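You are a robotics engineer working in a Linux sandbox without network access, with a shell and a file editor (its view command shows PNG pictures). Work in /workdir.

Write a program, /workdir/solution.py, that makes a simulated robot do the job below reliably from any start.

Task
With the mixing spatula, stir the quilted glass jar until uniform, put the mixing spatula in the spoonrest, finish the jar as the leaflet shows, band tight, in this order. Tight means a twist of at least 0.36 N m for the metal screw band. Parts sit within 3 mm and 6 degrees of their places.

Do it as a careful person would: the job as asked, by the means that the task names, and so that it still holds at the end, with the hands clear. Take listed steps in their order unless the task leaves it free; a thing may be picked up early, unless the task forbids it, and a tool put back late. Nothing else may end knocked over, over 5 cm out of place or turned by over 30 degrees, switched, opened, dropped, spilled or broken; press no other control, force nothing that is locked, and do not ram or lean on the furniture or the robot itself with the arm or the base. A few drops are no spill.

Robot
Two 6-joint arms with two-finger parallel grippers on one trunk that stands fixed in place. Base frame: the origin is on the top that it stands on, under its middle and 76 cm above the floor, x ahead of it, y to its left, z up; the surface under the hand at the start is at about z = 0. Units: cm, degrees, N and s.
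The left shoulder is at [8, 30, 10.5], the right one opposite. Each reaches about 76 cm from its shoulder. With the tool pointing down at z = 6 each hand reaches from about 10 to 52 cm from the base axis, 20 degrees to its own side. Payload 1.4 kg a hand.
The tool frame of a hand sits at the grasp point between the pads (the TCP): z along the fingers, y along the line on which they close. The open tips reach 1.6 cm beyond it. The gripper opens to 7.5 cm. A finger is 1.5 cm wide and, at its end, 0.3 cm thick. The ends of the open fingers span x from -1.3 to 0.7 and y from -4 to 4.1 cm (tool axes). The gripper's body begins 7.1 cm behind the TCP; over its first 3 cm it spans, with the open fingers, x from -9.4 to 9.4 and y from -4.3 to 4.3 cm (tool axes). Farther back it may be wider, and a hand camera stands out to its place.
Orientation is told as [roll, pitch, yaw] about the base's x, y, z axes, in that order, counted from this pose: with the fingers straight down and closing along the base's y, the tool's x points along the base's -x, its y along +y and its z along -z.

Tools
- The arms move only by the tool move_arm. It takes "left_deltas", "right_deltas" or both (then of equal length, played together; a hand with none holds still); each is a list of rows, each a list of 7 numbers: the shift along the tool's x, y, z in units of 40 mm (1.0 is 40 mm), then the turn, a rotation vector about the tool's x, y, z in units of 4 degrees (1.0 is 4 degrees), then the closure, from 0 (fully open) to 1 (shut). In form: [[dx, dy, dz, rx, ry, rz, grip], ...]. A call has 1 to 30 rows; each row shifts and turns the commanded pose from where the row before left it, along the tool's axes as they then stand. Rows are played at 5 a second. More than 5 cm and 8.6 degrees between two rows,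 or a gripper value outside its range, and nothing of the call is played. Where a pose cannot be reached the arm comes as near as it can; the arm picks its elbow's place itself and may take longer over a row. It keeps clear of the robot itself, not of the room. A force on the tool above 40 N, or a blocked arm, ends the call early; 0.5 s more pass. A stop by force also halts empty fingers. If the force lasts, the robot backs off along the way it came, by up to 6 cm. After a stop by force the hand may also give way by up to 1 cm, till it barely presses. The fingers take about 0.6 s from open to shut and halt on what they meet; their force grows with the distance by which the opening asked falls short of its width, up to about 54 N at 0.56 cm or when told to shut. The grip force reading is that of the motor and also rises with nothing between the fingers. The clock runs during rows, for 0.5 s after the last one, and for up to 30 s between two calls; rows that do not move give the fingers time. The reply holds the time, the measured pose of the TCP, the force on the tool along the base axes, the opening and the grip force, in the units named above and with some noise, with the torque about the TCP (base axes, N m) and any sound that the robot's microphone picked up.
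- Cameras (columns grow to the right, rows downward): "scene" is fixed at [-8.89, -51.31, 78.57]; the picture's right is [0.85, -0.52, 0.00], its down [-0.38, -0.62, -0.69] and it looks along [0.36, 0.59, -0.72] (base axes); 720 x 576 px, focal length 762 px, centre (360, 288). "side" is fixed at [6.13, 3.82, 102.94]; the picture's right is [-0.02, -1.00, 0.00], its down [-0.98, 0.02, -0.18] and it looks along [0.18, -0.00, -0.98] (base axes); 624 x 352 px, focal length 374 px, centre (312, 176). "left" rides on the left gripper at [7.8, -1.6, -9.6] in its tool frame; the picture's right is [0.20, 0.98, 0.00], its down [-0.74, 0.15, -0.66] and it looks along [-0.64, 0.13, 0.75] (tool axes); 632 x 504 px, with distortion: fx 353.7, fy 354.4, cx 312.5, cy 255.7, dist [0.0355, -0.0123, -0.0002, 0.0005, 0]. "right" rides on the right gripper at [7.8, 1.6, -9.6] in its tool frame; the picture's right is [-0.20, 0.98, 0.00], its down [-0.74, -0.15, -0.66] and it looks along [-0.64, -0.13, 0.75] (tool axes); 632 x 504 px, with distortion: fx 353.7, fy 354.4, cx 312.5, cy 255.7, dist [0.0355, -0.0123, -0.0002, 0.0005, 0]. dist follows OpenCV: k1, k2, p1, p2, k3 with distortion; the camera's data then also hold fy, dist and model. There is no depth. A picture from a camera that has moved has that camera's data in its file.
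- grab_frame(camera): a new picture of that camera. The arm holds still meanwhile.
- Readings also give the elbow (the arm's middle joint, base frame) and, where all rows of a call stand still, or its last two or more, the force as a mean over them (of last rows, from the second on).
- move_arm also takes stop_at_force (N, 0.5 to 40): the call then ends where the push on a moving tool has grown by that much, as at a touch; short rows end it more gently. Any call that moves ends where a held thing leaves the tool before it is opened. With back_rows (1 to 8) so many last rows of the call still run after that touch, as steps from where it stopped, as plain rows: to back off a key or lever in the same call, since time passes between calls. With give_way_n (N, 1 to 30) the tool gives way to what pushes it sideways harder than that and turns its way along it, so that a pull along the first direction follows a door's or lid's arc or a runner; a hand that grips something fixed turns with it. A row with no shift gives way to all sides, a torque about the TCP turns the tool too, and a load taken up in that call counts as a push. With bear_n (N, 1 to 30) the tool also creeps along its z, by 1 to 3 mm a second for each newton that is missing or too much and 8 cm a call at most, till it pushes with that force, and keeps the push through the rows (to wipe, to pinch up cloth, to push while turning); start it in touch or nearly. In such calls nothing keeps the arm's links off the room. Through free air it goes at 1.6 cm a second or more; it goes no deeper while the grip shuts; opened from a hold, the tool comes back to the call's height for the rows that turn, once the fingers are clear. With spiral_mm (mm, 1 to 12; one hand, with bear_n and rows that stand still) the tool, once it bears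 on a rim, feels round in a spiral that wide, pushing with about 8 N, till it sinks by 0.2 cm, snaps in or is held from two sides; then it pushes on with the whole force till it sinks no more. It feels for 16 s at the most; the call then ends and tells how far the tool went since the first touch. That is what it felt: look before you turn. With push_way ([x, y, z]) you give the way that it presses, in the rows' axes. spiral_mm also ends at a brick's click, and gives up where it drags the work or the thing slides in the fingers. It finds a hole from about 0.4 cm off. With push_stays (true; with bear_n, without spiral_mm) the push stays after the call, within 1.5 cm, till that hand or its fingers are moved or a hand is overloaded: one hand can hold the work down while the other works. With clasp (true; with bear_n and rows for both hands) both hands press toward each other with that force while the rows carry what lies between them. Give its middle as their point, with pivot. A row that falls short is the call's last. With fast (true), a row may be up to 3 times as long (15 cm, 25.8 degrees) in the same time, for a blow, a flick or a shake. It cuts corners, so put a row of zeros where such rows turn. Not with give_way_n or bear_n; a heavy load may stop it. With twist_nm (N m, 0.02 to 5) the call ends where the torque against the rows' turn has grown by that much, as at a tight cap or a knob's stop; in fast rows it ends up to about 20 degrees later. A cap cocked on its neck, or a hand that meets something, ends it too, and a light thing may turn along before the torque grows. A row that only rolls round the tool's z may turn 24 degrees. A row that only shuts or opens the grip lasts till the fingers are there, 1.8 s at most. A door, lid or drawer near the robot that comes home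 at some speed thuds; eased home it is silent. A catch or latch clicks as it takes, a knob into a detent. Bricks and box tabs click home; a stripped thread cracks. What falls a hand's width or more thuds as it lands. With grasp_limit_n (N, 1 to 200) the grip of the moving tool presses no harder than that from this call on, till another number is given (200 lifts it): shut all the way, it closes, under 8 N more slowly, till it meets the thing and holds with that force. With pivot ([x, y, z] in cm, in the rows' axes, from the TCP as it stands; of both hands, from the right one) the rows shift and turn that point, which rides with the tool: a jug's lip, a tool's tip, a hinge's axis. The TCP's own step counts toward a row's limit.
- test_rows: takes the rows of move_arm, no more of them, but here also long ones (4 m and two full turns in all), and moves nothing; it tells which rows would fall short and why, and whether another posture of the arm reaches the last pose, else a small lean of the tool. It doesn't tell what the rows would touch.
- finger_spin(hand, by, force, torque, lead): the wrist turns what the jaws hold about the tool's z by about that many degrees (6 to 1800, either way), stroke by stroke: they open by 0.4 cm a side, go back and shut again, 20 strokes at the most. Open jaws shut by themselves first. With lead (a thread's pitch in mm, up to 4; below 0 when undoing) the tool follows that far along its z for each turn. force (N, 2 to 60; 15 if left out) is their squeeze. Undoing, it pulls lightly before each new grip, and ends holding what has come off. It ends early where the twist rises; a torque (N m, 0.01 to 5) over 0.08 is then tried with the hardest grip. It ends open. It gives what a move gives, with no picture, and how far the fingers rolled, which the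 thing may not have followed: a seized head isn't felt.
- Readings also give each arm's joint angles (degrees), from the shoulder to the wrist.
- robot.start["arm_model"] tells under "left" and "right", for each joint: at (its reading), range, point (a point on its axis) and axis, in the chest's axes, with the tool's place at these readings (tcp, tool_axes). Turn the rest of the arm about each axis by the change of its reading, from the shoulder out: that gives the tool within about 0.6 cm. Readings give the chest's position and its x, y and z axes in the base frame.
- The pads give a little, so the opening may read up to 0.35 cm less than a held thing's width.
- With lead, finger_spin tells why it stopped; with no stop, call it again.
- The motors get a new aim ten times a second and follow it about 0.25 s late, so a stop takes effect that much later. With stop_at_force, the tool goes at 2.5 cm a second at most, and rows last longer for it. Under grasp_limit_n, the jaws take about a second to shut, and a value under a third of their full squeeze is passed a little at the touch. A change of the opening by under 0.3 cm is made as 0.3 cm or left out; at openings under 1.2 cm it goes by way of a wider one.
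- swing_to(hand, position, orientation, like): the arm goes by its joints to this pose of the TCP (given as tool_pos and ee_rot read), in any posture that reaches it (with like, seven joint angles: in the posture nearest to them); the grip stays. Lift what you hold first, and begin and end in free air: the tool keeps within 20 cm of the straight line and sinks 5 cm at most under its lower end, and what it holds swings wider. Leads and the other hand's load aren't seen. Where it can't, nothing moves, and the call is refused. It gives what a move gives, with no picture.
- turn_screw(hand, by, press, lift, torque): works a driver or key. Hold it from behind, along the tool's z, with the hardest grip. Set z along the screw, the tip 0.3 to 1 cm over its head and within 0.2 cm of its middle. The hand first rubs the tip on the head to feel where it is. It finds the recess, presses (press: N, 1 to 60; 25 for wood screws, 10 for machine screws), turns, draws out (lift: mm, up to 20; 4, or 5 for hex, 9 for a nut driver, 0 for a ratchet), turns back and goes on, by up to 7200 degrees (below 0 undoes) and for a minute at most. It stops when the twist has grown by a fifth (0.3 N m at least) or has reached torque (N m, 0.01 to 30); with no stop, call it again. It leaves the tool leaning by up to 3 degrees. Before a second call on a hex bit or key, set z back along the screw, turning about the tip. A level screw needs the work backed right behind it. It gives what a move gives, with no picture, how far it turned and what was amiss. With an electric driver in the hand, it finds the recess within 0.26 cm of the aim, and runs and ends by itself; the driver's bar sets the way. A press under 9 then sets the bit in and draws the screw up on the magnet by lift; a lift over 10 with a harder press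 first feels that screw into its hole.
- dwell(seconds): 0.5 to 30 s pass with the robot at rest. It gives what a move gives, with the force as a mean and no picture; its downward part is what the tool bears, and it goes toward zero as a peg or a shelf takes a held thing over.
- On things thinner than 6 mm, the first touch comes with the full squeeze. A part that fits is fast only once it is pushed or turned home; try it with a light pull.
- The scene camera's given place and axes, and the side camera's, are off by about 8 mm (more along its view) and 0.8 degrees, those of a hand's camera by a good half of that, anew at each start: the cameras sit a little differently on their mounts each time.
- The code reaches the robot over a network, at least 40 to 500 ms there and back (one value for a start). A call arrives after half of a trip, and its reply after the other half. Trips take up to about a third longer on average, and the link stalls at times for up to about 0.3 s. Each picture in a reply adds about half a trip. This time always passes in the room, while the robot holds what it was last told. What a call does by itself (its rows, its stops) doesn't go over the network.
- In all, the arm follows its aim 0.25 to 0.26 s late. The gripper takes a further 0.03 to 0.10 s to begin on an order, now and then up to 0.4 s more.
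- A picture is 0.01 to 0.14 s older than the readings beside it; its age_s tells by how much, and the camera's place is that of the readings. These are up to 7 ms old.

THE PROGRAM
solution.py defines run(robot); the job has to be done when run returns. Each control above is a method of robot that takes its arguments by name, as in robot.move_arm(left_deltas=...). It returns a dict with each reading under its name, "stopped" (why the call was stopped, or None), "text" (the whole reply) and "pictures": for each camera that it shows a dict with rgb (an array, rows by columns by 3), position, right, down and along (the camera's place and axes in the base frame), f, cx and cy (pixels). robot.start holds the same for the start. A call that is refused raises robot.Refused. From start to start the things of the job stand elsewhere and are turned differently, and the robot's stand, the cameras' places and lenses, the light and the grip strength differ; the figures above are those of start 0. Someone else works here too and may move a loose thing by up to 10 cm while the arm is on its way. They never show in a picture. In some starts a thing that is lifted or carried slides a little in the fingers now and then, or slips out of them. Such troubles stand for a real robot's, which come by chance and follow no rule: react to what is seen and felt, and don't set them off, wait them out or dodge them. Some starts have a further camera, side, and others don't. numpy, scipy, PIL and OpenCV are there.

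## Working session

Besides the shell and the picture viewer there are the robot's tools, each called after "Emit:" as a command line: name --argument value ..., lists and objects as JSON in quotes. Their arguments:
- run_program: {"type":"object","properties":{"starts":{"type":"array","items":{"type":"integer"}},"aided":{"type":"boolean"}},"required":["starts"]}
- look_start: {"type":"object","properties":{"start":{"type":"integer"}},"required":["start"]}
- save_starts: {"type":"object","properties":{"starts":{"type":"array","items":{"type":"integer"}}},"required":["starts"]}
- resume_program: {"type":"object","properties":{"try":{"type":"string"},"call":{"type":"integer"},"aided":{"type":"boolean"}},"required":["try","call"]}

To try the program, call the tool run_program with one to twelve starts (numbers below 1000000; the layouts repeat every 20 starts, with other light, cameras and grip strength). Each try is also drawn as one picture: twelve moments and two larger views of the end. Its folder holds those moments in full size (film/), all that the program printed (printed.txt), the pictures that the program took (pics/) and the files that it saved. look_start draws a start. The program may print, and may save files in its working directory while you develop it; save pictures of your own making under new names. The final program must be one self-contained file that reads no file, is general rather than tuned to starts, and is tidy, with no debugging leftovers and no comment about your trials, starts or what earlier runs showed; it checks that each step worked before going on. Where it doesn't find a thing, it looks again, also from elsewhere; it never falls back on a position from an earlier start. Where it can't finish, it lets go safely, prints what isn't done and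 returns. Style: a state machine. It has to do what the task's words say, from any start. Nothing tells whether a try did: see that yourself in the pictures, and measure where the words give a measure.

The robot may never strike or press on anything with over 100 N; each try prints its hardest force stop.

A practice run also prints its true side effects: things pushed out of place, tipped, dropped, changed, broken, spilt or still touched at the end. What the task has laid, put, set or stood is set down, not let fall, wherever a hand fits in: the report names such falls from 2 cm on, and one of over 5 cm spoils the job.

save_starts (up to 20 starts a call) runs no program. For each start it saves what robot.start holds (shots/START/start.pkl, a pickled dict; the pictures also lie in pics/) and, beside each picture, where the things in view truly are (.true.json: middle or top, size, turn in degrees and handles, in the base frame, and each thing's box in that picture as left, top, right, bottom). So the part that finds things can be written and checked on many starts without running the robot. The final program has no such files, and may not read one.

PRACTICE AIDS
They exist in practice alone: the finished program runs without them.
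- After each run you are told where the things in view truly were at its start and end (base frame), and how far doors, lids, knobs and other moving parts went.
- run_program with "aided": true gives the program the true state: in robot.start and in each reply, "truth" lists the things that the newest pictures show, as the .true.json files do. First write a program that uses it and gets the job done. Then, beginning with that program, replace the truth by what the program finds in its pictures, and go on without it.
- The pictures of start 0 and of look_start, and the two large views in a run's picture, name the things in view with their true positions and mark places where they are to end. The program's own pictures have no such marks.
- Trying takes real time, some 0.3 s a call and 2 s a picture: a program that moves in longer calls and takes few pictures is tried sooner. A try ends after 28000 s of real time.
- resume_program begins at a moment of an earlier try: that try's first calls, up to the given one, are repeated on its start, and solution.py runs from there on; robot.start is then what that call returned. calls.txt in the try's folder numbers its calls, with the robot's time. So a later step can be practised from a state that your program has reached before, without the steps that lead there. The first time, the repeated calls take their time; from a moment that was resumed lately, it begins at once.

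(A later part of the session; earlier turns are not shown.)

View /workdir/tmp/a.png

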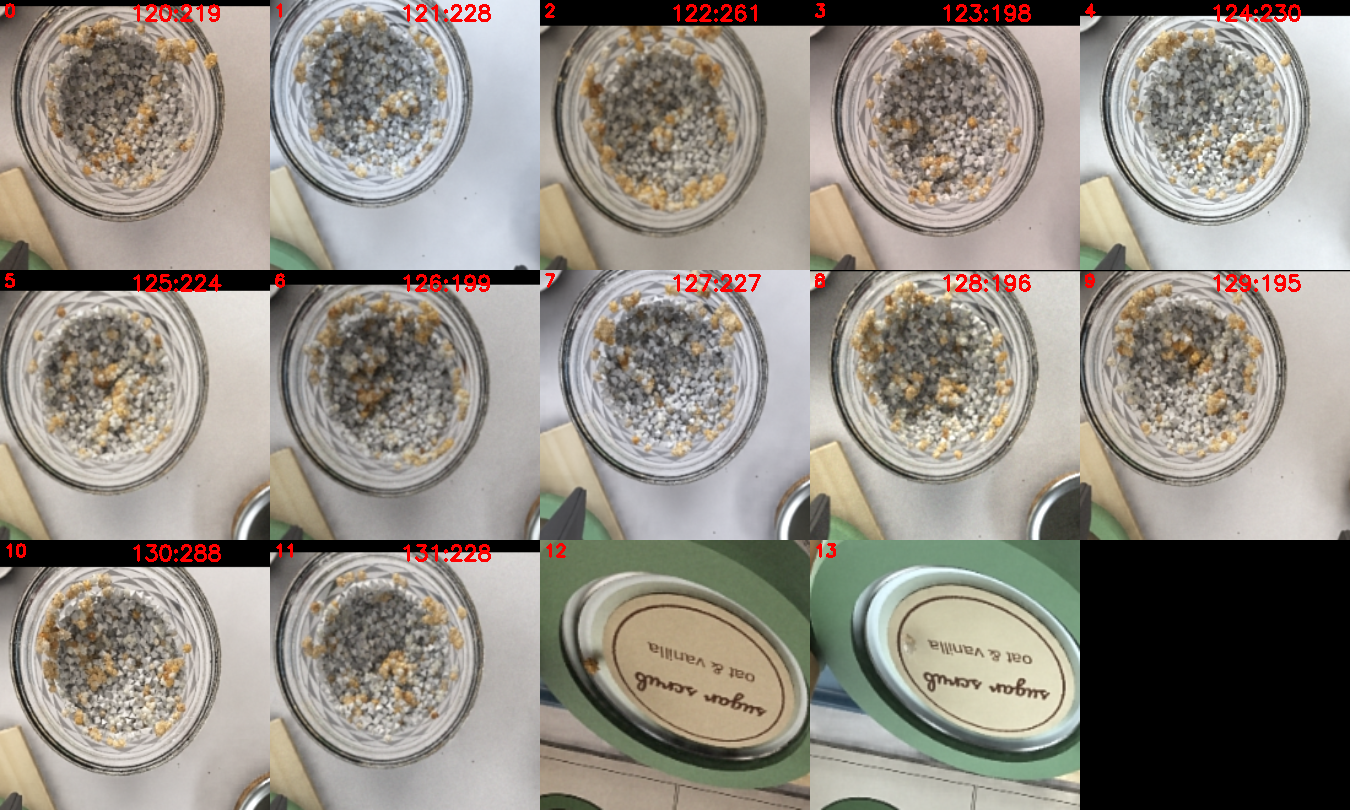

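View /workdir/runs/077_start130/film.png

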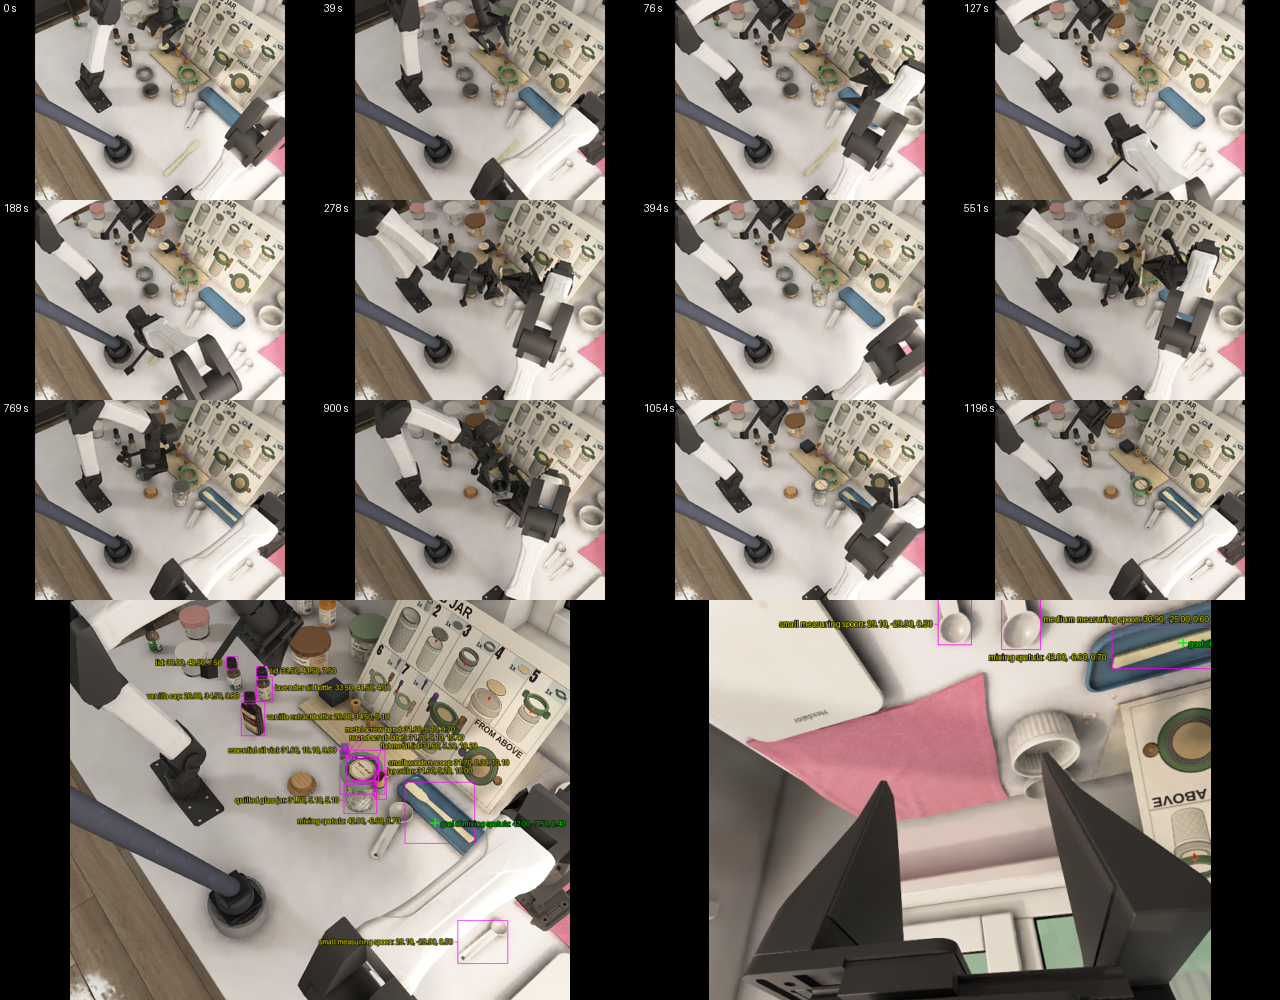

